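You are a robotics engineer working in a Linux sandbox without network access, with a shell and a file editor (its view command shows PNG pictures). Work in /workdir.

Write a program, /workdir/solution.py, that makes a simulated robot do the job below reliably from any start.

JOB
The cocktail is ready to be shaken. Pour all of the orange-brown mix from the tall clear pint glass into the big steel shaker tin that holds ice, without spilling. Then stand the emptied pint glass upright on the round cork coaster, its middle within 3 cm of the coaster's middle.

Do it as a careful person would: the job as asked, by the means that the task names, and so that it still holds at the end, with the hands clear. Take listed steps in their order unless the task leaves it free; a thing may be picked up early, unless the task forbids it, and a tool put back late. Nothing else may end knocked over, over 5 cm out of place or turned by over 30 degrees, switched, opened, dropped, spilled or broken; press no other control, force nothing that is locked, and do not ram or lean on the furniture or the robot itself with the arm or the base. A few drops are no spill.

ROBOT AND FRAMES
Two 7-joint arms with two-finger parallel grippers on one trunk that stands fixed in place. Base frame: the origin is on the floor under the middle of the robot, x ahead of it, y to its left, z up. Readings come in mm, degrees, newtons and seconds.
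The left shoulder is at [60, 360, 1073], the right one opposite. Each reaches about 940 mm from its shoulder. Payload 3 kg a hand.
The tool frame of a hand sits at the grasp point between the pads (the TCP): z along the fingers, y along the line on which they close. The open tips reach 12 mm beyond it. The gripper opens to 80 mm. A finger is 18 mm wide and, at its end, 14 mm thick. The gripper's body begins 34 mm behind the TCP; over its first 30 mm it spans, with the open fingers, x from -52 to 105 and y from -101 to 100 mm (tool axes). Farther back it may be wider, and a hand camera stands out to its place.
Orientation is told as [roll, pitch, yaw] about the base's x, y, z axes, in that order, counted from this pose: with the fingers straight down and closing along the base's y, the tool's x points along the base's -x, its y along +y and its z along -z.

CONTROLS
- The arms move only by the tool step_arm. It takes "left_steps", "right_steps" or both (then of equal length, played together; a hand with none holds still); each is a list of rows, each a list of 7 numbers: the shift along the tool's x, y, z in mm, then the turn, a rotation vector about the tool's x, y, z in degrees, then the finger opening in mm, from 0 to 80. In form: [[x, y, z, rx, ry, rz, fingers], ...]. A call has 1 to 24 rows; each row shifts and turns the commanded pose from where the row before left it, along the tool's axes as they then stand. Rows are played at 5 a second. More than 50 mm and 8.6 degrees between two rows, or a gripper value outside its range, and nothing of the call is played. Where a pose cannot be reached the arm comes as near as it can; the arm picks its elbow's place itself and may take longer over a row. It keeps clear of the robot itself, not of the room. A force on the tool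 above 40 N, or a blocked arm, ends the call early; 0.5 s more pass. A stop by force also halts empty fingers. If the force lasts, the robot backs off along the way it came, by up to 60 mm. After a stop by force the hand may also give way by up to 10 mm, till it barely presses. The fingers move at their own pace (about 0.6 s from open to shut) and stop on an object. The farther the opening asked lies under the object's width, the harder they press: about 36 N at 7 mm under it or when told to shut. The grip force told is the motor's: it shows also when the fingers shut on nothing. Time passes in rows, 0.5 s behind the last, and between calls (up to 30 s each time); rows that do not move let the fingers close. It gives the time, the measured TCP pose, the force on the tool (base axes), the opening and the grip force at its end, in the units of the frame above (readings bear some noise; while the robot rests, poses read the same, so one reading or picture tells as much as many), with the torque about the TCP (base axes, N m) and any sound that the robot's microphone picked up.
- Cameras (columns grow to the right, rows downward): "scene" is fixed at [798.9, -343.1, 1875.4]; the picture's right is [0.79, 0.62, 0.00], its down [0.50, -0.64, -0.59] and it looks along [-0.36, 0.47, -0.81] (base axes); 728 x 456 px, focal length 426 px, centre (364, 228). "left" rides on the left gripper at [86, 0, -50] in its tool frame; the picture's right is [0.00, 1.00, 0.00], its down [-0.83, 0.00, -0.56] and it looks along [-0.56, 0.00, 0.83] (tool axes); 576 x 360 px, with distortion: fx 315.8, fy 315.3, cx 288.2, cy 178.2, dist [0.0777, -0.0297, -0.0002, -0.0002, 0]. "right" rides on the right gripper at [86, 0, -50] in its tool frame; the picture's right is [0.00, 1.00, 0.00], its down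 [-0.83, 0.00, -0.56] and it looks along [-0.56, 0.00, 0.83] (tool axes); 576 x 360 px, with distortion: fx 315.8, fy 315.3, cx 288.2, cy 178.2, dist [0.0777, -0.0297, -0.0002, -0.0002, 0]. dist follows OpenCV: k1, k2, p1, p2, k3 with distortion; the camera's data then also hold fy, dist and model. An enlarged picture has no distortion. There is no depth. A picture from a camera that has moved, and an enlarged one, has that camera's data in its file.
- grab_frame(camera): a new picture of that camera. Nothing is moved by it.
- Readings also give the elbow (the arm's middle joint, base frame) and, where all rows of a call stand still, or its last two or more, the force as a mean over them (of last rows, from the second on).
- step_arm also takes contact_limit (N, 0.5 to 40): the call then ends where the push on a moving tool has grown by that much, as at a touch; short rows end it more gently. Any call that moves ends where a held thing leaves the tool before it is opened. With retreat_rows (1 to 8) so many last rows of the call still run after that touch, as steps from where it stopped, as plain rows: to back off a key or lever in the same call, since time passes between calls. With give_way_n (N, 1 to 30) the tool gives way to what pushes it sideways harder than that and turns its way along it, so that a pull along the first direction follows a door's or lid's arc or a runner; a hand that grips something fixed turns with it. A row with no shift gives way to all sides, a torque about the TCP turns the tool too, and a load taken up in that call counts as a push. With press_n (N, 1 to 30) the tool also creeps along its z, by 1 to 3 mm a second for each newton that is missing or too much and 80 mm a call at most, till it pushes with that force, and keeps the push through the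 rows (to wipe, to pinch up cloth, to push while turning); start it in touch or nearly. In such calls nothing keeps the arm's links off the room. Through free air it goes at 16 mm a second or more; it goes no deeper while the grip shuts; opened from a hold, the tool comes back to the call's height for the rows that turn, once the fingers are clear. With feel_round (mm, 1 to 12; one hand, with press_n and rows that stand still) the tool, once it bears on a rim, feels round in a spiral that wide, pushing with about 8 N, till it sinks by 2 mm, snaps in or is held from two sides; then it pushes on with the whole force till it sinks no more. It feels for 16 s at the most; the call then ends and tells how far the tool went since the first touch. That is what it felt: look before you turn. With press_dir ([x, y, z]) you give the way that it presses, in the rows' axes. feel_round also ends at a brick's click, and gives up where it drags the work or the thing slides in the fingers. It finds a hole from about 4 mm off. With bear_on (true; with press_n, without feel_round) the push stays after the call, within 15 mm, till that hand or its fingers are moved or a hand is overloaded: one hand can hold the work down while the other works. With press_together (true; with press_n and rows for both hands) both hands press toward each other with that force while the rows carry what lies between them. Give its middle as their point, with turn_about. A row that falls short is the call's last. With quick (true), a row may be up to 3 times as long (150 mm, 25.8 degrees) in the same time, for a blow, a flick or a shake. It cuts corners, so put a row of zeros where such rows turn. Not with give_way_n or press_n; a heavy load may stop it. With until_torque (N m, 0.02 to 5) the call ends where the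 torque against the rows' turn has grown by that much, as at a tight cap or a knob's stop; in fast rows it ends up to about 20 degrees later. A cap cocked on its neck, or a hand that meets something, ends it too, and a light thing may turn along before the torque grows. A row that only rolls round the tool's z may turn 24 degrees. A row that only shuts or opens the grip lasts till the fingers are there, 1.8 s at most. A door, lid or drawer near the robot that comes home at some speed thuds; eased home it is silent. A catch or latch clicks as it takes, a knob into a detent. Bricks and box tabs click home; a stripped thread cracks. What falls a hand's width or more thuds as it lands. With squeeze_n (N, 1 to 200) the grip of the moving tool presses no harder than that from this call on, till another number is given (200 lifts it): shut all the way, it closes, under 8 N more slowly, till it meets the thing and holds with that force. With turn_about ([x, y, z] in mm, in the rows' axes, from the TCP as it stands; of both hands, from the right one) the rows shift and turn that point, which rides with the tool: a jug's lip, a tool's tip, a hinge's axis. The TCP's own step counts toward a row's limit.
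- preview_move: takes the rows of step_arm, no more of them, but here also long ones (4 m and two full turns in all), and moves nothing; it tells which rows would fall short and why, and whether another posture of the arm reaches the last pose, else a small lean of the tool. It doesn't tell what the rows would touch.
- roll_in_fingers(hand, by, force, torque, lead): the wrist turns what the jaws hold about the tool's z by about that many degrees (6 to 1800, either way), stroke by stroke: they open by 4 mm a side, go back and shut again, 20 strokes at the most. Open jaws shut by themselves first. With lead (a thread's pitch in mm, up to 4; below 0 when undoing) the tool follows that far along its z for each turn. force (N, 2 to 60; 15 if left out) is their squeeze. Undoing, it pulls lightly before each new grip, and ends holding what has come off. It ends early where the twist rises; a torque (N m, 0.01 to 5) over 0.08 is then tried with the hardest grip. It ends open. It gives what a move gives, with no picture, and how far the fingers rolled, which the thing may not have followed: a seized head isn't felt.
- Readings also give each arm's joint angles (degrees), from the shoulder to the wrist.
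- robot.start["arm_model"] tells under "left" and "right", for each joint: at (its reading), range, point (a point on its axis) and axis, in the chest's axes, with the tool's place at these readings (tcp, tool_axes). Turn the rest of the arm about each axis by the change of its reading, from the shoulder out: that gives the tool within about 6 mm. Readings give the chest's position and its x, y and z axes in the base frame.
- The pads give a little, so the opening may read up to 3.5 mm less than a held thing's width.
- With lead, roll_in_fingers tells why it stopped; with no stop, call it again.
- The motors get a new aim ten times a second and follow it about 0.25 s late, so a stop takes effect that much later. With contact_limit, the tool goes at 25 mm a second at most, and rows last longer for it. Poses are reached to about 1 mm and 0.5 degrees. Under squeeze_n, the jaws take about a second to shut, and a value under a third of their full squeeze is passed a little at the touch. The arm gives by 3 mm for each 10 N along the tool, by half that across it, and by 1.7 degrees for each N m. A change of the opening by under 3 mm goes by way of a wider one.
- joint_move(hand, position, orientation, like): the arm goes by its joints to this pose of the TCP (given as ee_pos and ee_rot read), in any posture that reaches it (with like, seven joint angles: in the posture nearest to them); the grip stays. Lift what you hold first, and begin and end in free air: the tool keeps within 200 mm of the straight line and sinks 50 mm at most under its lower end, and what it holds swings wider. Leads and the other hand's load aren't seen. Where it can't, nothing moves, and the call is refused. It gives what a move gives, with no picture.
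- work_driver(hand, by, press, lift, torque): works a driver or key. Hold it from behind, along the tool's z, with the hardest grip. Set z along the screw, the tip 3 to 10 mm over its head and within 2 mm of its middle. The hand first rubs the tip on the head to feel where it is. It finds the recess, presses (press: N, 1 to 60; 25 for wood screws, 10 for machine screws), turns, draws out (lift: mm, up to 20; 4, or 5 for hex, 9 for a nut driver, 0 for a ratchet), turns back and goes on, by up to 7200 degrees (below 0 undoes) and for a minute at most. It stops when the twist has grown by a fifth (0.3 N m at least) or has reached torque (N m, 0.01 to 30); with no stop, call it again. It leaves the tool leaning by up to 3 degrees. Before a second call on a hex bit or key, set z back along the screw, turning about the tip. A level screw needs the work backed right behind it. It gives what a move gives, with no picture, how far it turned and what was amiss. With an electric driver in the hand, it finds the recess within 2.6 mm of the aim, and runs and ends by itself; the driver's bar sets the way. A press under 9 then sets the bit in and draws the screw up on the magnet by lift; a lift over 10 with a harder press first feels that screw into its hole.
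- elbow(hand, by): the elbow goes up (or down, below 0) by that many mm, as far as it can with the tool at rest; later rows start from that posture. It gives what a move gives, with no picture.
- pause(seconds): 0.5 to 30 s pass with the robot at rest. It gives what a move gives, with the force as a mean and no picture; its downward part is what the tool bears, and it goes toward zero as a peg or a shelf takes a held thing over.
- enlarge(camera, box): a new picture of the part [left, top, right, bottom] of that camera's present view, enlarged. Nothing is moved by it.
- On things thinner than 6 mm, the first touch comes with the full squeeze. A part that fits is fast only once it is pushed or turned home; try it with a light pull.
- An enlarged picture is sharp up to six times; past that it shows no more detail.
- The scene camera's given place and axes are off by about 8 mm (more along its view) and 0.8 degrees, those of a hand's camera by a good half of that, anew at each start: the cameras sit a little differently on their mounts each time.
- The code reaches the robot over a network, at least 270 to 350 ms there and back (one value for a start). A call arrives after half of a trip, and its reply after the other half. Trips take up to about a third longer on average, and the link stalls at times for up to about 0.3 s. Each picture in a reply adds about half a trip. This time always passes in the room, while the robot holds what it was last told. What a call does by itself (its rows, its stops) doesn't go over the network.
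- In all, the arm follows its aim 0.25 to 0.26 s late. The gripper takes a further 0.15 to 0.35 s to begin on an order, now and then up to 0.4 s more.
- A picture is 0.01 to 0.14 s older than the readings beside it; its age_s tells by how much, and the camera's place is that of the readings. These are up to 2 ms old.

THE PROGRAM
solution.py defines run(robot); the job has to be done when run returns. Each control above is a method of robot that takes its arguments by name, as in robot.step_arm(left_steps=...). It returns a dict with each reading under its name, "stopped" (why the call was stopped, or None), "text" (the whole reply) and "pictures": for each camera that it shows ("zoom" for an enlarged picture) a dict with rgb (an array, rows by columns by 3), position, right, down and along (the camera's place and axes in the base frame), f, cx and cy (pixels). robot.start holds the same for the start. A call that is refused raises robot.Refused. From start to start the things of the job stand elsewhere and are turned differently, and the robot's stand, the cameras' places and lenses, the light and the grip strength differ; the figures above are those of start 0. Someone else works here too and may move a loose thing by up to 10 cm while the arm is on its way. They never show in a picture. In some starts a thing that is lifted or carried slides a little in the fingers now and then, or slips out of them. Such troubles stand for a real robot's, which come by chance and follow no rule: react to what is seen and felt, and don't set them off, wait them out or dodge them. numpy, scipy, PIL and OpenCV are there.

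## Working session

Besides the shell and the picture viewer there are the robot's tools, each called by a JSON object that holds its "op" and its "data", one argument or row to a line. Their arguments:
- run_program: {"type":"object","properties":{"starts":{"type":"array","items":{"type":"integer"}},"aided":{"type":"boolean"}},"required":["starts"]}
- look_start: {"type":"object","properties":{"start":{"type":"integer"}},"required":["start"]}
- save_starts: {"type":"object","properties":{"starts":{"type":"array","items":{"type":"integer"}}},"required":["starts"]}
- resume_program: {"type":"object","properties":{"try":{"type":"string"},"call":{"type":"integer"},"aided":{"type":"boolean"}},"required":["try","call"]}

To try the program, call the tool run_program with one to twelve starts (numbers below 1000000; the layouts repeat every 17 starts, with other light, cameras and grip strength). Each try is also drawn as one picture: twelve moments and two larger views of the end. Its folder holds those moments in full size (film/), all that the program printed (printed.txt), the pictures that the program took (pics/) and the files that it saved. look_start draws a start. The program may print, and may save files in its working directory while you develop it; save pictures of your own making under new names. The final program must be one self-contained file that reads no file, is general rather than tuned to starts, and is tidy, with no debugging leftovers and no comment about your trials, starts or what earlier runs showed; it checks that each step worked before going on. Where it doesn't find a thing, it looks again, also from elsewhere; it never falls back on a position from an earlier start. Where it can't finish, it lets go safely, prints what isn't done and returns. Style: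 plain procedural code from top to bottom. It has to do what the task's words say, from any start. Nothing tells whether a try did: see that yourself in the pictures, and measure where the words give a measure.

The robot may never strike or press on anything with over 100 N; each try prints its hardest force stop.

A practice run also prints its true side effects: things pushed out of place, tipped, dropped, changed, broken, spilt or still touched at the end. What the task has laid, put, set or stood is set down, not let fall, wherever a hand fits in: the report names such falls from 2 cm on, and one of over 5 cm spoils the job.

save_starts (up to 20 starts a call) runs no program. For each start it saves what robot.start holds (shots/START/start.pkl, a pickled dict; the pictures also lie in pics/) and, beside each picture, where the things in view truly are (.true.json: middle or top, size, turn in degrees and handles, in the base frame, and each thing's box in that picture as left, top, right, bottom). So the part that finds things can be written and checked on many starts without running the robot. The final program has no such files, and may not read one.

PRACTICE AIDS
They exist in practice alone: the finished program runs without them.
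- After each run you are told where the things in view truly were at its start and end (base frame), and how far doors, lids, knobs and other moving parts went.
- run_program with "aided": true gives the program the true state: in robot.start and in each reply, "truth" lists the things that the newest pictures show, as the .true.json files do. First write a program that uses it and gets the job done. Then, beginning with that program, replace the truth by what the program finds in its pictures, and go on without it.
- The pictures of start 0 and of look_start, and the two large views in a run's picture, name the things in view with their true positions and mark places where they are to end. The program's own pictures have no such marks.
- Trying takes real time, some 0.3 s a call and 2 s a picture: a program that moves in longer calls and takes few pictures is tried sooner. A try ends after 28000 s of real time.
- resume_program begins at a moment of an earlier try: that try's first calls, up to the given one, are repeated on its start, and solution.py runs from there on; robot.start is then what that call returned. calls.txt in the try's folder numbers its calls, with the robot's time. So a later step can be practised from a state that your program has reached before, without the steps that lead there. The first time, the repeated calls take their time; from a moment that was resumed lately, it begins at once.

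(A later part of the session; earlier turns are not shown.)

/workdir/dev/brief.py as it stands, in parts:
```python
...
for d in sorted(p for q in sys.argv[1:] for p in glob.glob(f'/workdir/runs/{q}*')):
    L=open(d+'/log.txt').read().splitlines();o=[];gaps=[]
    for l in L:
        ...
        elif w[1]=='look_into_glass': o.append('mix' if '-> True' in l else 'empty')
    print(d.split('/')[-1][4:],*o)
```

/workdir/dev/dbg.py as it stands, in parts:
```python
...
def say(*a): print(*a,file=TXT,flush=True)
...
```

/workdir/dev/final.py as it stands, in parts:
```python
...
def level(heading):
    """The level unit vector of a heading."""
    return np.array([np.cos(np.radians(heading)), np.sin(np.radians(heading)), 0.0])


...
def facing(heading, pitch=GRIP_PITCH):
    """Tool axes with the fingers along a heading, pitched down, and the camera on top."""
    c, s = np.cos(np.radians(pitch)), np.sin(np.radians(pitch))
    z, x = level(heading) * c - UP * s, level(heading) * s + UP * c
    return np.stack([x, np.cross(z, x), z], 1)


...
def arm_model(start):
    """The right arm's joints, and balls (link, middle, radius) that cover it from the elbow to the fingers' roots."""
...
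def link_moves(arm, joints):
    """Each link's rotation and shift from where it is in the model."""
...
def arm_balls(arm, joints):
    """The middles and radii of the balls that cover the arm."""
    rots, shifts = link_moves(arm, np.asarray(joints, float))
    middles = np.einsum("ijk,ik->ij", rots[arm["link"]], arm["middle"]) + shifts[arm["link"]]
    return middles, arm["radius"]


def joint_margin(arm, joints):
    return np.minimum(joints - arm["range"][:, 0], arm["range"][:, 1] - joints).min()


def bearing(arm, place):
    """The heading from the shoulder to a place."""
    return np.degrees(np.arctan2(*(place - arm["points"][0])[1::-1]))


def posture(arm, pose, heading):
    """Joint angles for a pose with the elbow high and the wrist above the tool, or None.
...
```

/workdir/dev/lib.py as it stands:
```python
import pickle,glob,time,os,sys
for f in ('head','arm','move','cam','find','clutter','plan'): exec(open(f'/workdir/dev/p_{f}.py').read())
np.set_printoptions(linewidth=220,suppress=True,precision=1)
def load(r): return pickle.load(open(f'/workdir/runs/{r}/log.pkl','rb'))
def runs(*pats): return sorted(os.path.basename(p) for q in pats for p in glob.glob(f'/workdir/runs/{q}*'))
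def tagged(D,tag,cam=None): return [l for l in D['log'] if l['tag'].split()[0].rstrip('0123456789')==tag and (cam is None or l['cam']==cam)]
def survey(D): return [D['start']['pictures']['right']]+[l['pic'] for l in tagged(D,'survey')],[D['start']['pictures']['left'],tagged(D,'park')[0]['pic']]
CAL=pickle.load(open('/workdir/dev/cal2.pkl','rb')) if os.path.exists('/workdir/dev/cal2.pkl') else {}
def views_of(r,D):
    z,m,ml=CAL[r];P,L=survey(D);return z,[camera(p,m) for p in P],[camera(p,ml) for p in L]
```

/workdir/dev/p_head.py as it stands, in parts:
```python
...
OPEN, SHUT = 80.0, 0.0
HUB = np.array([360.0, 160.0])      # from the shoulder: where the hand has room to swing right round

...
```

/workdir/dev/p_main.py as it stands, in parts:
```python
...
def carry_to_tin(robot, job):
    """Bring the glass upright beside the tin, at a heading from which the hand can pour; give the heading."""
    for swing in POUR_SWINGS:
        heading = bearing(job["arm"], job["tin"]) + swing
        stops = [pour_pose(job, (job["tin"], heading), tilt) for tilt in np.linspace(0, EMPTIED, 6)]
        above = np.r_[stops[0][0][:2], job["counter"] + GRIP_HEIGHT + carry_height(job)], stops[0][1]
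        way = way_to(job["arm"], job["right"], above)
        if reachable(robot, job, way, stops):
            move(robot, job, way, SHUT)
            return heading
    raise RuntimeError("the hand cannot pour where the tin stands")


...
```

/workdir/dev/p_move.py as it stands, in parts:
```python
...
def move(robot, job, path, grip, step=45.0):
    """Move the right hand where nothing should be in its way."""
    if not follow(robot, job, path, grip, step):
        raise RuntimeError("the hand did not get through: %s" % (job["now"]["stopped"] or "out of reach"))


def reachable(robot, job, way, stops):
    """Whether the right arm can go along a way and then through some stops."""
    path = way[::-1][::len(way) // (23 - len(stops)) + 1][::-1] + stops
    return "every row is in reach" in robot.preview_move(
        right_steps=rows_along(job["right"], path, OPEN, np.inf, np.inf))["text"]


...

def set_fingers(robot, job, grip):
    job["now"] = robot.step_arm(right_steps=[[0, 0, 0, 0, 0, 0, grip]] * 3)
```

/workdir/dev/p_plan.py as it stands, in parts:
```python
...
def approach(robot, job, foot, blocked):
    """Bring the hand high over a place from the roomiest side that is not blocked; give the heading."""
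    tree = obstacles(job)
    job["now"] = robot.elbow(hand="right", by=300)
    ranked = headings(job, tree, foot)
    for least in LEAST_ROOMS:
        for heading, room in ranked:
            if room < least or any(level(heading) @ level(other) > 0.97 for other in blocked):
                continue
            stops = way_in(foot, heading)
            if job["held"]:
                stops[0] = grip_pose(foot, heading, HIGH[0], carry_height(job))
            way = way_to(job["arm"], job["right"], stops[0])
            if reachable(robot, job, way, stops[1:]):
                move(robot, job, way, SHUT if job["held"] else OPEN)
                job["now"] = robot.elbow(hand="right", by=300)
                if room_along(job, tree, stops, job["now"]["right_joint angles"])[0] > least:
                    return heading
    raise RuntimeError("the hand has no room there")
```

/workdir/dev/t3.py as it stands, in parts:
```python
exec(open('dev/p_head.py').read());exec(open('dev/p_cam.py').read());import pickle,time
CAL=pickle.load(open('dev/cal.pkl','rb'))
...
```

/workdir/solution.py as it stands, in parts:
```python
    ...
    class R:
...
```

View /workdir/dev/v.png

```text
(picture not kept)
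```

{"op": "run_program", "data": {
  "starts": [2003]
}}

```text
start 2003: the program ran to its end; ended at 225 s after 81 calls; force stops 0; side effects: none; picture: runs/024_start2003/film.png
truly, at the start (base frame, mm): pint mixing glass middle [365.0, 46.0, 983.0], turned 4.0 degrees; steel shaker tin middle [625.0, 165.0, 999.0], turned 90.0 degrees; coaster middle [556.0, -186.0, 913.0], turned -30.0 degrees; bottle cap middle [385.0, 378.0, 1164.0], turned 81.0 degrees; bottle cap middle [480.0, 428.0, 1206.0], turned 60.0 degrees; coil cocktail strainer middle [551.0, -487.0, 917.0], turned -89.0 degrees; syrup shot glass middle [431.0, -261.0, 943.0], turned 62.0 degrees; small rocks glass middle [388.0, -395.0, 949.0], turned 120.0 degrees; small rocks glass middle [384.0, -206.0, 949.0], turned 102.0 degrees; ice cube middle [617.0, 169.0, 1049.0], turned 173.0 degrees
truly, at the end (base frame, mm): pint mixing glass middle [554.0, -186.0, 989.0], turned 12.0 degrees; steel shaker tin middle [625.0, 165.0, 999.0], turned 90.0 degrees; coaster middle [556.0, -186.0, 913.0], turned -30.0 degrees; bottle cap middle [385.0, 378.0, 1164.0], turned 81.0 degrees; syrup shot glass middle [431.0, -261.0, 943.0], turned 62.0 degrees; small rocks glass middle [384.0, -206.0, 949.0], turned 102.0 degrees; coil cocktail strainer middle [551.0, -487.0, 917.0], turned -89.0 degrees; small rocks glass middle [388.0, -395.0, 949.0], turned 120.0 degrees; ice cube middle [607.0, 142.0, 1040.0], turned -133.0 degrees; red bitter bottle middle [480.0, 428.0, 1061.0], turned 60.0 degrees; ice cube middle [639.0, 143.0, 1008.0], turned -48.0 degrees; ice cube middle [617.0, 169.0, 1049.0], turned 172.0 degrees; ice cube middle [597.0, 165.0, 1034.0],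 turned -155.0 degrees; ice cube middle [631.0, 169.0, 1029.0], turned 42.0 degrees; ice cube middle [651.0, 169.0, 1019.0], turned 53.0 degrees
The mix is in the tin and the glass stands on the coaster.
```

```bash
cd /workdir; grep -E "STEP|ELBOW|headings|PREVIEW|room|approach" runs/024_start2003/log.txt | tail -n +8 | cut -c1-190
```

```text
   STEP 5 26.6 [363.1, -100.9, 1327.8] [33.7, -51.3, 14.0, 143.7, -42.6, 46.8, -114.4] [-114.3, -452.0, 1334.5] None
   ELBOW 58.3 [39.5, -50.0, 10.4, 142.9, -47.3, 49.9, -111.3] [-96.7, -472.9, 1338.0]
headings [(80, 3), (85, -5), (75, -6), (90, -13), (70, -14)]
   PREVIEW every row is in reach
   STEP 21 66.6 [420.4, -199.6, 1269.7] [0.7, 13.6, 34.0, 78.6, -13.5, 151.1, -6.8] [198.2, -309.4, 1362.2] None
   STEP 20 71.4 [418.6, -9.0, 1205.5] [-2.6, -4.8, 25.3, 113.8, 56.7, 97.2, 62.8] [112.8, -325.8, 1395.4] None
   ELBOW 72.6 [-2.6, -4.9, 25.3, 113.8, 56.7, 97.2, 62.8] [112.8, -325.8, 1395.4]
room [2.67, 47.16] [-2.6, -4.9, 25.3, 113.8, 56.7, 97.2, 62.8]
 72.6 approach bearing 53 -> 132.98 gap 80.0 err [0.99, 0.4, 0.55] F [-0.1, 0.4, 0.4] q [-3, -5, 25, 114, 57, 97, 63] None
   STEP 4 79.3 [412.4, -2.6, 1080.4] [-1.6, 7.6, 25.2, 123.3, 63.4, 92.9, 47.3] [176.3, -328.0, 1378.3] None
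   STEP 5 85.0 [406.6, 0.3, 978.1] [-3.3, 24.7, 27.0, 123.3, 63.8, 90.3, 35.7] [260.3, -333.1, 1327.6] None
   STEP 13 89.1 [369.8, 41.4, 990.2] [-0.4, 21.3, 30.3, 126.9, 69.4, 86.6, 36.0] [242.4, -317.0, 1340.5] None
   STEP 3 91.0 [369.7, 41.3, 990.1] [-0.4, 21.4, 30.3, 126.9, 69.4, 86.6, 35.9] [242.4, -317.0, 1340.5] None
   STEP 4 92.6 [369.1, 40.1, 1009.7] [-1.0, 18.5, 30.7, 127.4, 70.2, 88.2, 37.6] [228.7, -318.3, 1350.5] None
   STEP 9 95.2 [367.5, 40.6, 1194.9] [-3.7, -2.2, 30.6, 123.8, 78.7, 102.0, 56.0] [122.4, -318.1, 1391.7] None
   STEP 5 102.4 [368.9, 41.2, 1043.4] [-0.8, 13.9, 30.3, 127.7, 72.0, 90.9, 40.4] [205.2, -319.4, 1362.2] None
   STEP 21 105.0 [369.0, 41.3, 1016.5] [-0.1, 17.4, 29.8, 127.5, 70.9, 88.8, 37.9] [222.4, -319.8, 1354.9] stopped in row 9 (right hand): the force on the tool changed by as much as was aske
   STEP 3 106.4 [369.3, 41.1, 1016.4] [-0.1, 17.5, 29.8, 127.4, 70.9, 88.8, 37.9] [222.4, -319.8, 1354.9] None
   STEP 9 109.0 [368.8, 41.2, 981.0] [0.9, 22.3, 29.0, 126.9, 69.4, 86.2, 34.8] [245.1, -317.1, 1338.7] None
   STEP 3 110.4 [368.8, 41.2, 981.0] [0.9, 22.2, 29.0, 126.9, 69.4, 86.3, 34.8] [245.1, -317.1, 1338.7] None
   STEP 12 113.7 [406.1, -0.2, 979.7] [-2.3, 24.1, 25.8, 123.6, 64.3, 90.7, 35.4] [259.9, -330.1, 1328.2] None
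   STEP 10 116.5 [407.9, -0.9, 1195.0] [-6.0, 1.7, 26.7, 119.6, 73.9, 106.3, 55.9] [145.3, -331.3, 1386.2] None
   ELBOW 117.9 [-6.0, 1.7, 26.7, 119.7, 73.9, 106.3, 55.8] [145.3, -331.3, 1386.2]
headings [(80, 3), (85, -4), (75, -6), (90, -12)]
   PREVIEW every row is in reach
   STEP 5 123.1 [417.1, -9.7, 1205.8] [-5.0, -5.3, 27.6, 114.0, 56.9, 97.5, 62.3] [108.2, -323.4, 1394.6] None
   ELBOW 124.2 [-5.1, -5.2, 27.6, 114.1, 57.0, 97.6, 62.4] [108.2, -323.4, 1394.6]
room [2.45, 46.93] [-5.1, -5.2, 27.6, 114.1, 57.0, 97.6, 62.4]
124.2 approach bearing 53 -> 132.98 gap 80.0 err [0.09, 0.8, 0.35] F [-0.2, 0.7, 0.3] q [-5, -5, 28, 114, 57, 98, 62] None
   STEP 4 130.8 [411.4, -5.1, 1082.2] [-4.0, 7.5, 27.3, 123.4, 63.1, 93.2, 47.5] [174.7, -331.3, 1376.6] None
   STEP 5 136.4 [407.4, 0.3, 981.0] [-2.6, 24.2, 26.2, 123.3, 64.3, 90.7, 35.9] [261.0, -332.9, 1330.3] None
   STEP 13 140.8 [368.9, 40.7, 990.9] [0.3, 20.9, 29.5, 127.2, 69.9, 86.9, 35.9] [239.8, -320.1, 1341.5] None
   STEP 3 142.6 [369.1, 40.9, 990.8] [0.3, 21.0, 29.5, 127.1, 69.9, 87.0, 36.1] [240.1, -316.3, 1340.9] None
   STEP 4 144.2 [370.2, 40.2, 1011.6] [-0.3, 18.2, 29.9, 127.4, 70.6, 88.5, 37.9] [226.1, -318.1, 1352.0] None
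   STEP 9 146.8 [369.5, 41.3, 1198.5] [-2.9, -2.1, 29.7, 123.3, 78.8, 102.1, 56.9] [122.7, -322.6, 1388.8] None
   PREVIEW every row is in reach
   STEP 22 152.4 [420.9, -200.0, 1196.7] [-6.4, 30.3, 45.5, 82.9, -9.8, 161.5, 11.7] [274.3, -321.4, 1318.1] None
   STEP 22 157.7 [640.3, 25.1, 1196.1] [-39.6, 59.9, 97.6, 120.1, -149.3, 68.8, -82.3] [320.9, -466.3, 1241.0] None
   STEP 21 163.3 [632.2, 63.9, 1130.9] [-24.1, 35.5, 76.3, 117.0, -141.8, 66.7, -118.9] [276.8, -367.2, 1319.5] None
   STEP 2 165.1 [633.1, 63.7, 1131.0] [-24.2, 35.5, 76.2, 116.9, -141.8, 66.5, -118.9] [274.1, -365.5, 1317.1] None
   STEP 12 168.9 [620.3, 129.3, 1196.4] [-5.8, 26.3, 62.5, 106.5, -134.1, 63.7, -193.1] [242.8, -304.6, 1341.0] None
   STEP 14 175.4 [633.8, 63.3, 1130.9] [-23.7, 34.7, 75.5, 116.7, -141.3, 66.0, -118.5] [271.6, -367.4, 1322.3] None
   STEP 12 179.1 [640.5, 24.5, 1091.4] [-35.5, 53.7, 84.3, 123.3, -155.3, 69.1, -67.0] [320.1, -447.7, 1251.4] None
   STEP 6 181.2 [640.6, 23.2, 1197.0] [-40.9, 50.1, 95.1, 119.2, -144.9, 64.1, -75.8] [293.2, -452.5, 1283.2] None
   ELBOW 183.2 [-30.9, 12.5, 71.4, 114.6, -132.2, 41.5, -51.1] [181.8, -339.4, 1376.7]
headings [(120, 35), (115, 31), (110, 21), (125, 13), (105, 6)]
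   PREVIEW every row is in reach
   STEP 18 189.2 [419.5, -199.2, 1199.9] [-75.7, -48.3, 96.5, 102.2, -25.3, 127.1, -70.5] [79.9, -104.3, 1275.5] None
   STEP 18 195.2 [611.3, -236.5, 1205.3] [-156.1, -52.4, 121.3, 62.1, 104.0, 162.5, 61.2] [340.7, -311.0, 1232.2] None
   ELBOW 196.7 [-162.4, -46.7, 136.5, 61.6, 90.9, 156.2, 59.8] [335.0, -328.5, 1243.9]
room [32.77, 3.0] [-162.4, -46.7, 136.5, 61.6, 90.9, 156.2, 59.8]
196.7 approach bearing 19 -> 139.39 gap 74.0 err [-0.2, -0.93, 3.55] F [0.7, -0.2, -3.3] q [-162, -47, 136, 62, 91, 156, 60] None
   STEP 5 204.2 [600.5, -224.0, 1043.1] [-151.7, -58.8, 125.6, 71.6, 81.9, 153.7, 33.1] [352.3, -278.2, 1196.0] None
   STEP 3 208.2 [559.1, -190.2, 1019.8] [-140.3, -56.4, 121.2, 85.1, 77.6, 150.6, 24.9] [327.8, -230.3, 1210.3] None
   STEP 13 210.8 [557.9, -189.3, 990.7] [-140.6, -59.0, 122.2, 85.1, 77.4, 149.4, 22.4] [330.2, -229.8, 1200.4] stopped in row 9 (right hand): the force on the tool changed by as much as was
   STEP 3 212.7 [558.0, -189.4, 990.7] [-140.6, -59.0, 122.1, 85.1, 77.4, 149.4, 22.4] [330.2, -229.8, 1200.4] None
   STEP 3 214.1 [557.9, -189.6, 985.5] [-140.7, -59.5, 122.4, 85.0, 77.4, 149.2, 22.0] [330.5, -229.7, 1195.6] None
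   STEP 3 215.6 [557.9, -189.5, 985.5] [-140.7, -59.5, 122.3, 85.0, 77.4, 149.2, 22.0] [330.5, -229.7, 1195.6] None
   STEP 12 218.8 [599.4, -225.2, 986.2] [-151.3, -64.4, 125.1, 71.3, 81.6, 152.1, 27.6] [359.8, -273.5, 1167.4] None
   STEP 10 221.6 [599.8, -224.8, 1197.6] [-154.2, -47.9, 125.6, 67.0, 93.7, 159.1, 55.6] [329.8, -303.0, 1251.1] None
   STEP 5 223.4 [611.8, -234.7, 1212.9] [-148.4, -47.1, 111.9, 58.4, 79.4, 150.7, 42.5] [314.0, -291.6, 1264.4] None
```

```bash
cd /workdir; cat > dev/t21.py <<'E'
exec(open('dev/lib.py').read())
D=load('024_start2003');arm=D['job']['arm'];print(arm['range'].T)
def clear(q,up=0):
    q=np.array(q,float);rots,sh=link_moves(arm,q);tcp=rots[6]@arm['tcp']+sh[6];R=rots[6]@arm['tool']@facing(0).T
    rim=np.array([tcp+R@(np.array([6,0,67+up])+level(a)*43.5) for a in range(0,360,10)])
    m,r=arm_balls(arm,q);k=arm['link']<=4
    # fill in between the forearm's balls
    M=np.concatenate([np.linspace(np.r_[m[i],r[i]],np.r_[m[i+1],r[i+1]],6) for i in range(0,5)])
    return (np.linalg.norm(rim[:,None]-M[None,:,:3],axis=2)-M[:,3]).min()
if __name__=='__main__':
    for q,up in(([-112.8,-46.8,95.9,92.1,37.9,169.3,-9.3],10),([0.7,13.6,34,78.6,-13.5,151.1,-6.8],0),([-6.4,30.3,45.5,82.9,-9.8,161.5,11.7],0),([-156.1,-52.4,121.3,62.1,104,162.5,61.2],8)): print(q,'%.0f'%clear(q,up))
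    for hub in((360,160),(320,140),(300,120),(260,140)):
      for z in(1196,1225):
        o=[]
        for sw in range(110,260,20):
            p=np.r_[arm['points'][0][:2]+hub,z];h=bearing(arm,p)+sw;q=posture(arm,(p,facing(h)),h)
            o.append('none' if q is None else '%.0f(%.0f)'%(clear(q),joint_margin(arm,q)))
        print(hub,z,*o)
E
timeout 200 python3 dev/t21.py
```

```text
[[-164.  -99. -164.    6. -164.  -33. -209.]
 [ 164.   99.  164.  174.  164.  179.  119.]]
[-112.8, -46.8, 95.9, 92.1, 37.9, 169.3, -9.3] -12
[0.7, 13.6, 34, 78.6, -13.5, 151.1, -6.8] 57
[-6.4, 30.3, 45.5, 82.9, -9.8, 161.5, 11.7] 28
[-156.1, -52.4, 121.3, 62.1, 104, 162.5, 61.2] 22
(360, 160) 1196 114(52) 91(40) 58(29) 38(21) 33(20) 52(27) 91(39) 134(52)
(360, 160) 1225 113(49) 84(38) 47(26) 23(17) 19(16) 41(24) 85(36) 131(50)
(320, 140) 1196 112(47) 91(40) 65(31) 53(25) 46(24) 60(30) 92(39) 131(47)
(320, 140) 1225 111(47) 82(37) 53(28) 39(21) 33(20) 49(27) 86(37) 127(49)
(300, 120) 1196 111(43) 90(40) 68(32) 59(26) 52(26) 64(31) 93(40) 128(43)
(300, 120) 1225 108(45) 80(36) 56(28) 45(23) 39(22) 53(28) 85(37) 124(45)
(260, 140) 1196 110(39) 88(39) 71(32) 62(28) 56(28) 67(32) 92(40) 125(39)
(260, 140) 1225 103(41) 78(36) 58(29) 51(24) 44(24) 55(29) 84(37) 121(41)
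```

```bash
cd /workdir; python3 - <<'E'
def sub(f,a,b):
    s=open(f).read(); assert s.count(a)==1,(f,a,s.count(a)); open(f,'w').write(s.replace(a,b))
sub('dev/p_head.py','HUB = np.array([360.0, 160.0])','HUB = np.array([305.0, 130.0])')
sub('dev/p_move.py','''def set_fingers(''','''def travel(robot, job, way):
    """Go along a way in stretches and keep the elbow up, so that the forearm stays clear of a held glass."""
    for first in range(0, len(way), 6):
        move(robot, job, way[first:first + 6], SHUT if job["held"] else OPEN)
        job["now"] = robot.elbow(hand="right", by=300)


def set_fingers(''')
sub('dev/p_plan.py','''                move(robot, job, way, SHUT if job["held"] else OPEN)
                job["now"] = robot.elbow(hand="right", by=300)
''','''                travel(robot, job, way)
''')
sub('dev/p_main.py','''            move(robot, job, way, SHUT)
            return heading
''','''            travel(robot, job, way)
            if reachable(robot, job, [above], stops):
                return heading
''')
E
cat >> dev/dbg.py <<'E'
def _clear(arm,q,up=0):
    q=np.array(q,float);rots,sh=link_moves(arm,q);tcp=rots[6]@arm['tcp']+sh[6];R=rots[6]@arm['tool']@facing(0).T
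    rim=np.array([tcp+R@(np.array([6,0,67+up])+level(a)*43.5) for a in range(0,360,10)])
    m,r=arm_balls(arm,q)
    M=np.concatenate([np.linspace(np.r_[m[i],r[i]],np.r_[m[i+1],r[i+1]],6) for i in range(0,5)])
    return (np.linalg.norm(rim[:,None]-M[None,:,:3],axis=2)-M[:,3]).min()
_run3=run
def run(robot):
    arm=arm_model(robot.start)
    def note(w,r): say('#',w,r['time_s'],[round(v) for v in r['right_joint angles']],[round(v) for v in r['right_elbow']],'clear %.0f margin %.0f'%(_clear(arm,r['right_joint angles']),joint_margin(arm,np.array(r['right_joint angles']))),r['stopped'] or '');return r
    class R:
        def __getattr__(s,k): return getattr(robot,k)
        def step_arm(s,**k): return note('STEP',robot.step_arm(**k))
        def elbow(s,**k): return note('ELBOW',robot.elbow(**k))
        def preview_move(s,**k):
            r=robot.preview_move(**k);say('# PREVIEW',r['text'][:200].replace('\n',' '));return r
    _run3(R())
E
python3 - <<'E'
s=open('/workdir/dev/brief.py').read()
s=s.replace("L=open(d+'/log.txt').read().splitlines();","A=open(d+'/log.txt').read();L=[l for l in A.splitlines() if l[0]!='#'];").replace("print(d.split('/')[-1][4:],*o)","print(d.split('/')[-1][4:],*o,'| clear',min(map(int,re.findall(r'clear (-?\\d+)',A)),default=''),'margin',min(map(int,re.findall(r'margin (-?\\d+)',A)),default=''))")
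open('/workdir/dev/brief.py','w').write(s)
E
sh dev/build.sh dbg; rm -rf __pycache__
```

```text
965 ../solution.py
```

{"op": "run_program", "data": {
  "starts": [2003]
}}

```text
start 2003: the program ran to its end; ended at 199 s after 98 calls; force stops 0; side effects: none; picture: runs/025_start2003/film.png
truly, at the start (base frame, mm): pint mixing glass middle [365.0, 46.0, 983.0], turned 4.0 degrees; steel shaker tin middle [625.0, 165.0, 999.0], turned 90.0 degrees; coaster middle [556.0, -186.0, 913.0], turned -30.0 degrees; bottle cap middle [385.0, 378.0, 1164.0], turned 81.0 degrees; bottle cap middle [480.0, 428.0, 1206.0], turned 60.0 degrees; coil cocktail strainer middle [551.0, -487.0, 917.0], turned -89.0 degrees; syrup shot glass middle [431.0, -261.0, 943.0], turned 62.0 degrees; small rocks glass middle [388.0, -395.0, 949.0], turned 120.0 degrees; small rocks glass middle [384.0, -206.0, 949.0], turned 102.0 degrees; ice cube middle [617.0, 169.0, 1049.0], turned 173.0 degrees
truly, at the end (base frame, mm): pint mixing glass middle [553.0, -189.0, 989.0], turned 11.0 degrees; steel shaker tin middle [625.0, 165.0, 999.0], turned 90.0 degrees; coaster middle [555.0, -185.0, 913.0], turned -30.0 degrees; bottle cap middle [385.0, 378.0, 1164.0], turned 81.0 degrees; syrup shot glass middle [431.0, -261.0, 943.0], turned 62.0 degrees; small rocks glass middle [384.0, -206.0, 949.0], turned 102.0 degrees; coil cocktail strainer middle [551.0, -487.0, 917.0], turned -89.0 degrees; small rocks glass middle [388.0, -395.0, 949.0], turned 120.0 degrees; ice cube middle [607.0, 142.0, 1040.0], turned -133.0 degrees; red bitter bottle middle [480.0, 428.0, 1061.0], turned 60.0 degrees; ice cube middle [639.0, 143.0, 1008.0], turned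 -48.0 degrees; ice cube middle [617.0, 170.0, 1049.0], turned 171.0 degrees; ice cube middle [597.0, 165.0, 1034.0], turned -155.0 degrees; ice cube middle [631.0, 169.0, 1029.0], turned 42.0 degrees
The mix is in the tin and the glass stands on the coaster.
```

```bash
cd /workdir; python3 dev/brief.py 025; grep -E "^#|headings|room|approach" runs/025_start2003/log.txt | cut -c1-120
```

```text
start2003 g0.82 t0.99 c0.87 H(80,3) R3 g0.95 r1.19 e[-1.19,0.99,-0.21] <75.3> t0.94 r1.33 mix t0.91 r1.27 empty H(120,35) <73.8> R33 c0.38 touch g1.06 c0.62 | clear 48 margin 19
# STEP 5.3 [0, -6, 0, 90, 0, 95, 0] [111, -359, 1400] clear 119 margin 84 
# STEP 10.9 [25, -64, -4, 135, -35, 94, -119] [-164, -471, 1285] clear 176 margin 35 
# STEP 13.3 [39, -54, -2, 133, -29, 80, -127] [-99, -496, 1325] clear 178 margin 41 
# STEP 16.1 [28, -10, -3, 98, -33, 81, -108] [89, -352, 1401] clear 172 margin 76 
# STEP 19.1 [39, 12, 10, 72, -31, 78, -120] [165, -258, 1365] clear 176 margin 66 
# STEP 21.9 [46, 2, 19, 90, -30, 59, -132] [98, -279, 1387] clear 179 margin 78 
# STEP 24.5 [47, -31, 10, 119, -19, 66, -134] [-14, -417, 1387] clear 179 margin 55 
# STEP 26.8 [34, -51, 14, 144, -43, 47, -114] [-114, -451, 1334] clear 174 margin 30 
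# ELBOW 45.5 [40, -50, 10, 143, -48, 50, -111] [-96, -469, 1336] clear 173 margin 31 
headings [(80, 3), (85, -5), (75, -6), (90, -13), (70, -14)]
# PREVIEW every row is in reach
# STEP 50.3 [13, -41, 29, 129, -43, 95, -85] [-99, -354, 1358] clear 161 margin 45 
# ELBOW 51.8 [31, -36, 18, 128, -50, 103, -79] [-58, -400, 1375] clear 157 margin 46 
# STEP 54.0 [16, -12, 26, 106, -36, 134, -48] [56, -321, 1396] clear 115 margin 45 
# ELBOW 55.1 [16, -12, 26, 106, -36, 134, -48] [56, -321, 1396] clear 115 margin 45 
# STEP 57.4 [6, 0, 20, 95, -5, 147, -5] [133, -323, 1387] clear 71 margin 32 
# ELBOW 58.5 [6, 0, 20, 95, -5, 147, -5] [133, -323, 1387] clear 71 margin 32 
# STEP 60.7 [-4, -8, 10, 108, 28, 135, 30] [100, -346, 1398] clear 103 margin 44 
# ELBOW 61.8 [-4, -8, 10, 108, 28, 135, 30] [100, -346, 1398] clear 103 margin 44 
# STEP 64.1 [-14, -27, 5, 134, 49, 112, 54] [-8, -338, 1394] clear 116 margin 40 
# ELBOW 65.2 [-14, -27, 5, 134, 49, 112, 54] [-8, -338, 1394] clear 116 margin 40 
# STEP 67.4 [-3, -10, 21, 119, 57, 100, 61] [86, -330, 1401] clear 118 margin 55 
# ELBOW 68.5 [-3, -10, 21, 119, 57, 100, 61] [82, -332, 1398] clear 118 margin 55 
# STEP 69.8 [-1, -5, 24, 114, 57, 97, 62] [106, -329, 1393] clear 118 margin 56 
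# ELBOW 70.9 [-1, -5, 24, 114, 57, 97, 62] [108, -329, 1393] clear 118 margin 56 
room [2.67, 47.2] [-0.9, -5.0, 23.7, 114.4, 56.8, 97.3, 62.5]
 70.9 approach bearing 53 -> 132.98 gap 80.0 err [-1.91, -0.4, -1.71] F [-0.5, -0.1, 0.0] q [-1, -5, 24, 114, 57, 97, 62
# STEP 77.5 [0, 6, 23, 125, 64, 93, 46] [171, -330, 1378] clear 115 margin 49 
# STEP 83.0 [1, 23, 23, 124, 65, 92, 35] [253, -325, 1333] clear 115 margin 50 
# STEP 87.2 [4, 20, 26, 127, 71, 88, 36] [238, -315, 1343] clear 115 margin 47 
# STEP 89.0 [4, 20, 26, 127, 71, 88, 36] [238, -315, 1343] clear 115 margin 47 
# STEP 90.7 [3, 18, 26, 127, 71, 89, 37] [227, -311, 1352] clear 115 margin 47 
# STEP 93.3 [1, -2, 26, 123, 79, 102, 56] [123, -324, 1393] clear 117 margin 51 
# PREVIEW every row is in reach
# STEP 95.9 [-16, -25, 6, 147, 72, 114, 52] [4, -335, 1394] clear 116 margin 27 
# ELBOW 97.0 [-16, -25, 6, 147, 72, 114, 52] [4, -335, 1394] clear 116 margin 27 
# STEP 99.2 [-11, -5, 6, 125, 49, 134, 41] [114, -363, 1394] clear 105 margin 45 
# ELBOW 100.3 [-11, -5, 6, 125, 49, 134, 41] [114, -363, 1394] clear 105 margin 45 
# STEP 102.5 [-1, 11, 16, 103, 18, 151, 20] [197, -341, 1367] clear 58 margin 28 
# ELBOW 103.7 [-1, 11, 16, 103, 18, 151, 20] [197, -341, 1367] clear 58 margin 28 
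# STEP 105.9 [4, 10, 35, 106, -26, 151, -18] [176, -306, 1375] clear 55 margin 28 
# ELBOW 107.1 [4, 10, 35, 106, -26, 151, -18] [176, -306, 1375] clear 55 margin 28 
# STEP 109.3 [8, -16, 44, 133, -51, 120, -51] [25, -310, 1393] clear 141 margin 41 
# ELBOW 111.0 [35, -12, 20, 132, -54, 125, -47] [57, -330, 1396] clear 139 margin 42 
# STEP 113.3 [46, -35, 12, 155, -78, 90, -60] [-31, -431, 1378] clear 146 margin 19 
# ELBOW 114.4 [46, -35, 12, 155, -78, 90, -60] [-31, -431, 1378] clear 146 margin 19 
# STEP 116.7 [43, -12, -1, 134, -113, 52, -52] [77, -349, 1400] clear 142 margin 40 
# ELBOW 117.8 [43, -12, -1, 134, -113, 52, -52] [77, -349, 1400] clear 142 margin 40 
# STEP 119.4 [40, 5, -4, 112, -131, 33, -42] [149, -292, 1379] clear 136 margin 33 
# ELBOW 120.6 [40, 5, -4, 112, -131, 33, -42] [149, -292, 1379] clear 136 margin 33 
# PREVIEW every row is in reach
# STEP 126.5 [46, 13, -4, 113, -128, 46, -99] [168, -257, 1363] clear 168 margin 36 
# STEP 128.5 [47, 12, -4, 114, -128, 47, -99] [165, -256, 1366] clear 168 margin 36 
# STEP 132.3 [56, 14, -9, 105, -122, 49, -181] [156, -236, 1359] clear 175 margin 28 
# STEP 138.7 [49, 12, -6, 114, -128, 46, -99] [160, -255, 1366] clear 168 margin 36 
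# STEP 142.8 [41, 11, -3, 119, -138, 43, -30] [169, -270, 1369] clear 130 margin 26 
# STEP 144.8 [40, 4, -4, 114, -130, 34, -43] [142, -296, 1380] clear 136 margin 34 
# ELBOW 146.1 [40, 4, -4, 114, -130, 34, -43] [142, -296, 1380] clear 136 margin 34 
headings [(120, 35), (115, 31), (110, 21), (125, 13), (105, 6)]
# PREVIEW every row is in reach
# STEP 150.8 [46, -25, 4, 148, -95, 71, -57] [17, -402, 1395] clear 145 margin 26 
# ELBOW 151.9 [46, -25, 4, 148, -95, 71, -57] [17, -402, 1395] clear 145 margin 26 
# STEP 154.2 [44, -26, 16, 147, -64, 109, -55] [-8, -390, 1390] clear 143 margin 27 
# ELBOW 155.3 [44, -26, 16, 147, -64, 109, -55] [-5, -388, 1390] clear 143 margin 27 
# STEP 157.5 [32, 0, 15, 118, -43, 139, -37] [116, -298, 1388] clear 93 margin 40 
# ELBOW 158.7 [32, 0, 15, 118, -43, 139, -37] [115, -298, 1392] clear 93 margin 40 
# STEP 160.9 [25, 11, 2, 100, -6, 154, -6] [189, -299, 1370] clear 48 margin 25 
# ELBOW 162.0 [25, 11, 2, 100, -6, 154, -6] [189, -299, 1370] clear 48 margin 25 
# STEP 164.2 [18, 4, -14, 111, 35, 146, 30] [162, -348, 1380] clear 72 margin 33 
# ELBOW 165.4 [18, 4, -14, 111, 35, 146, 30] [162, -348, 1380] clear 72 margin 33 
# STEP 167.6 [13, 20, -21, 92, 58, 143, 46] [243, -349, 1342] clear 79 margin 36 
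# ELBOW 168.8 [13, 20, -21, 93, 58, 143, 46] [243, -351, 1341] clear 79 margin 36 
# STEP 170.4 [4, 41, -17, 63, 74, 147, 60] [328, -368, 1263] clear 74 margin 32 
# ELBOW 171.5 [4, 41, -17, 63, 74, 147, 60] [328, -368, 1263] clear 74 margin 32 
room [32.95, 32.19] [4.2, 40.7, -17.2, 62.7, 74.1, 146.9, 60.5]
171.5 approach bearing 19 -> 139.39 gap 73.8 err [-1.4, -0.93, 1.76] F [0.4, 0.4, -3.7] q [4, 41, -17, 63, 74, 147, 60] 
# STEP 179.0 [9, 47, -19, 74, 61, 138, 39] [342, -342, 1232] clear 95 margin 41 
# STEP 183.0 [16, 41, -21, 88, 59, 131, 33] [322, -316, 1263] clear 110 margin 48 
# STEP 185.5 [16, 43, -20, 88, 58, 130, 31] [328, -316, 1252] clear 111 margin 49 stopped in row 9 (right hand): the for
# STEP 187.1 [15, 43, -20, 88, 58, 130, 31] [327, -316, 1253] clear 111 margin 49 
# STEP 188.6 [15, 44, -20, 88, 58, 130, 31] [330, -315, 1253] clear 111 margin 49 
# STEP 190.0 [15, 43, -20, 88, 58, 130, 31] [330, -315, 1253] clear 111 margin 49 
# STEP 193.4 [9, 51, -19, 74, 59, 135, 34] [356, -338, 1211] clear 102 margin 44 
# STEP 196.2 [6, 38, -17, 68, 72, 145, 58] [316, -362, 1273] clear 77 margin 34 
# STEP 198.0 [11, 33, -23, 62, 54, 136, 50] [296, -346, 1297] clear 102 margin 44 
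```

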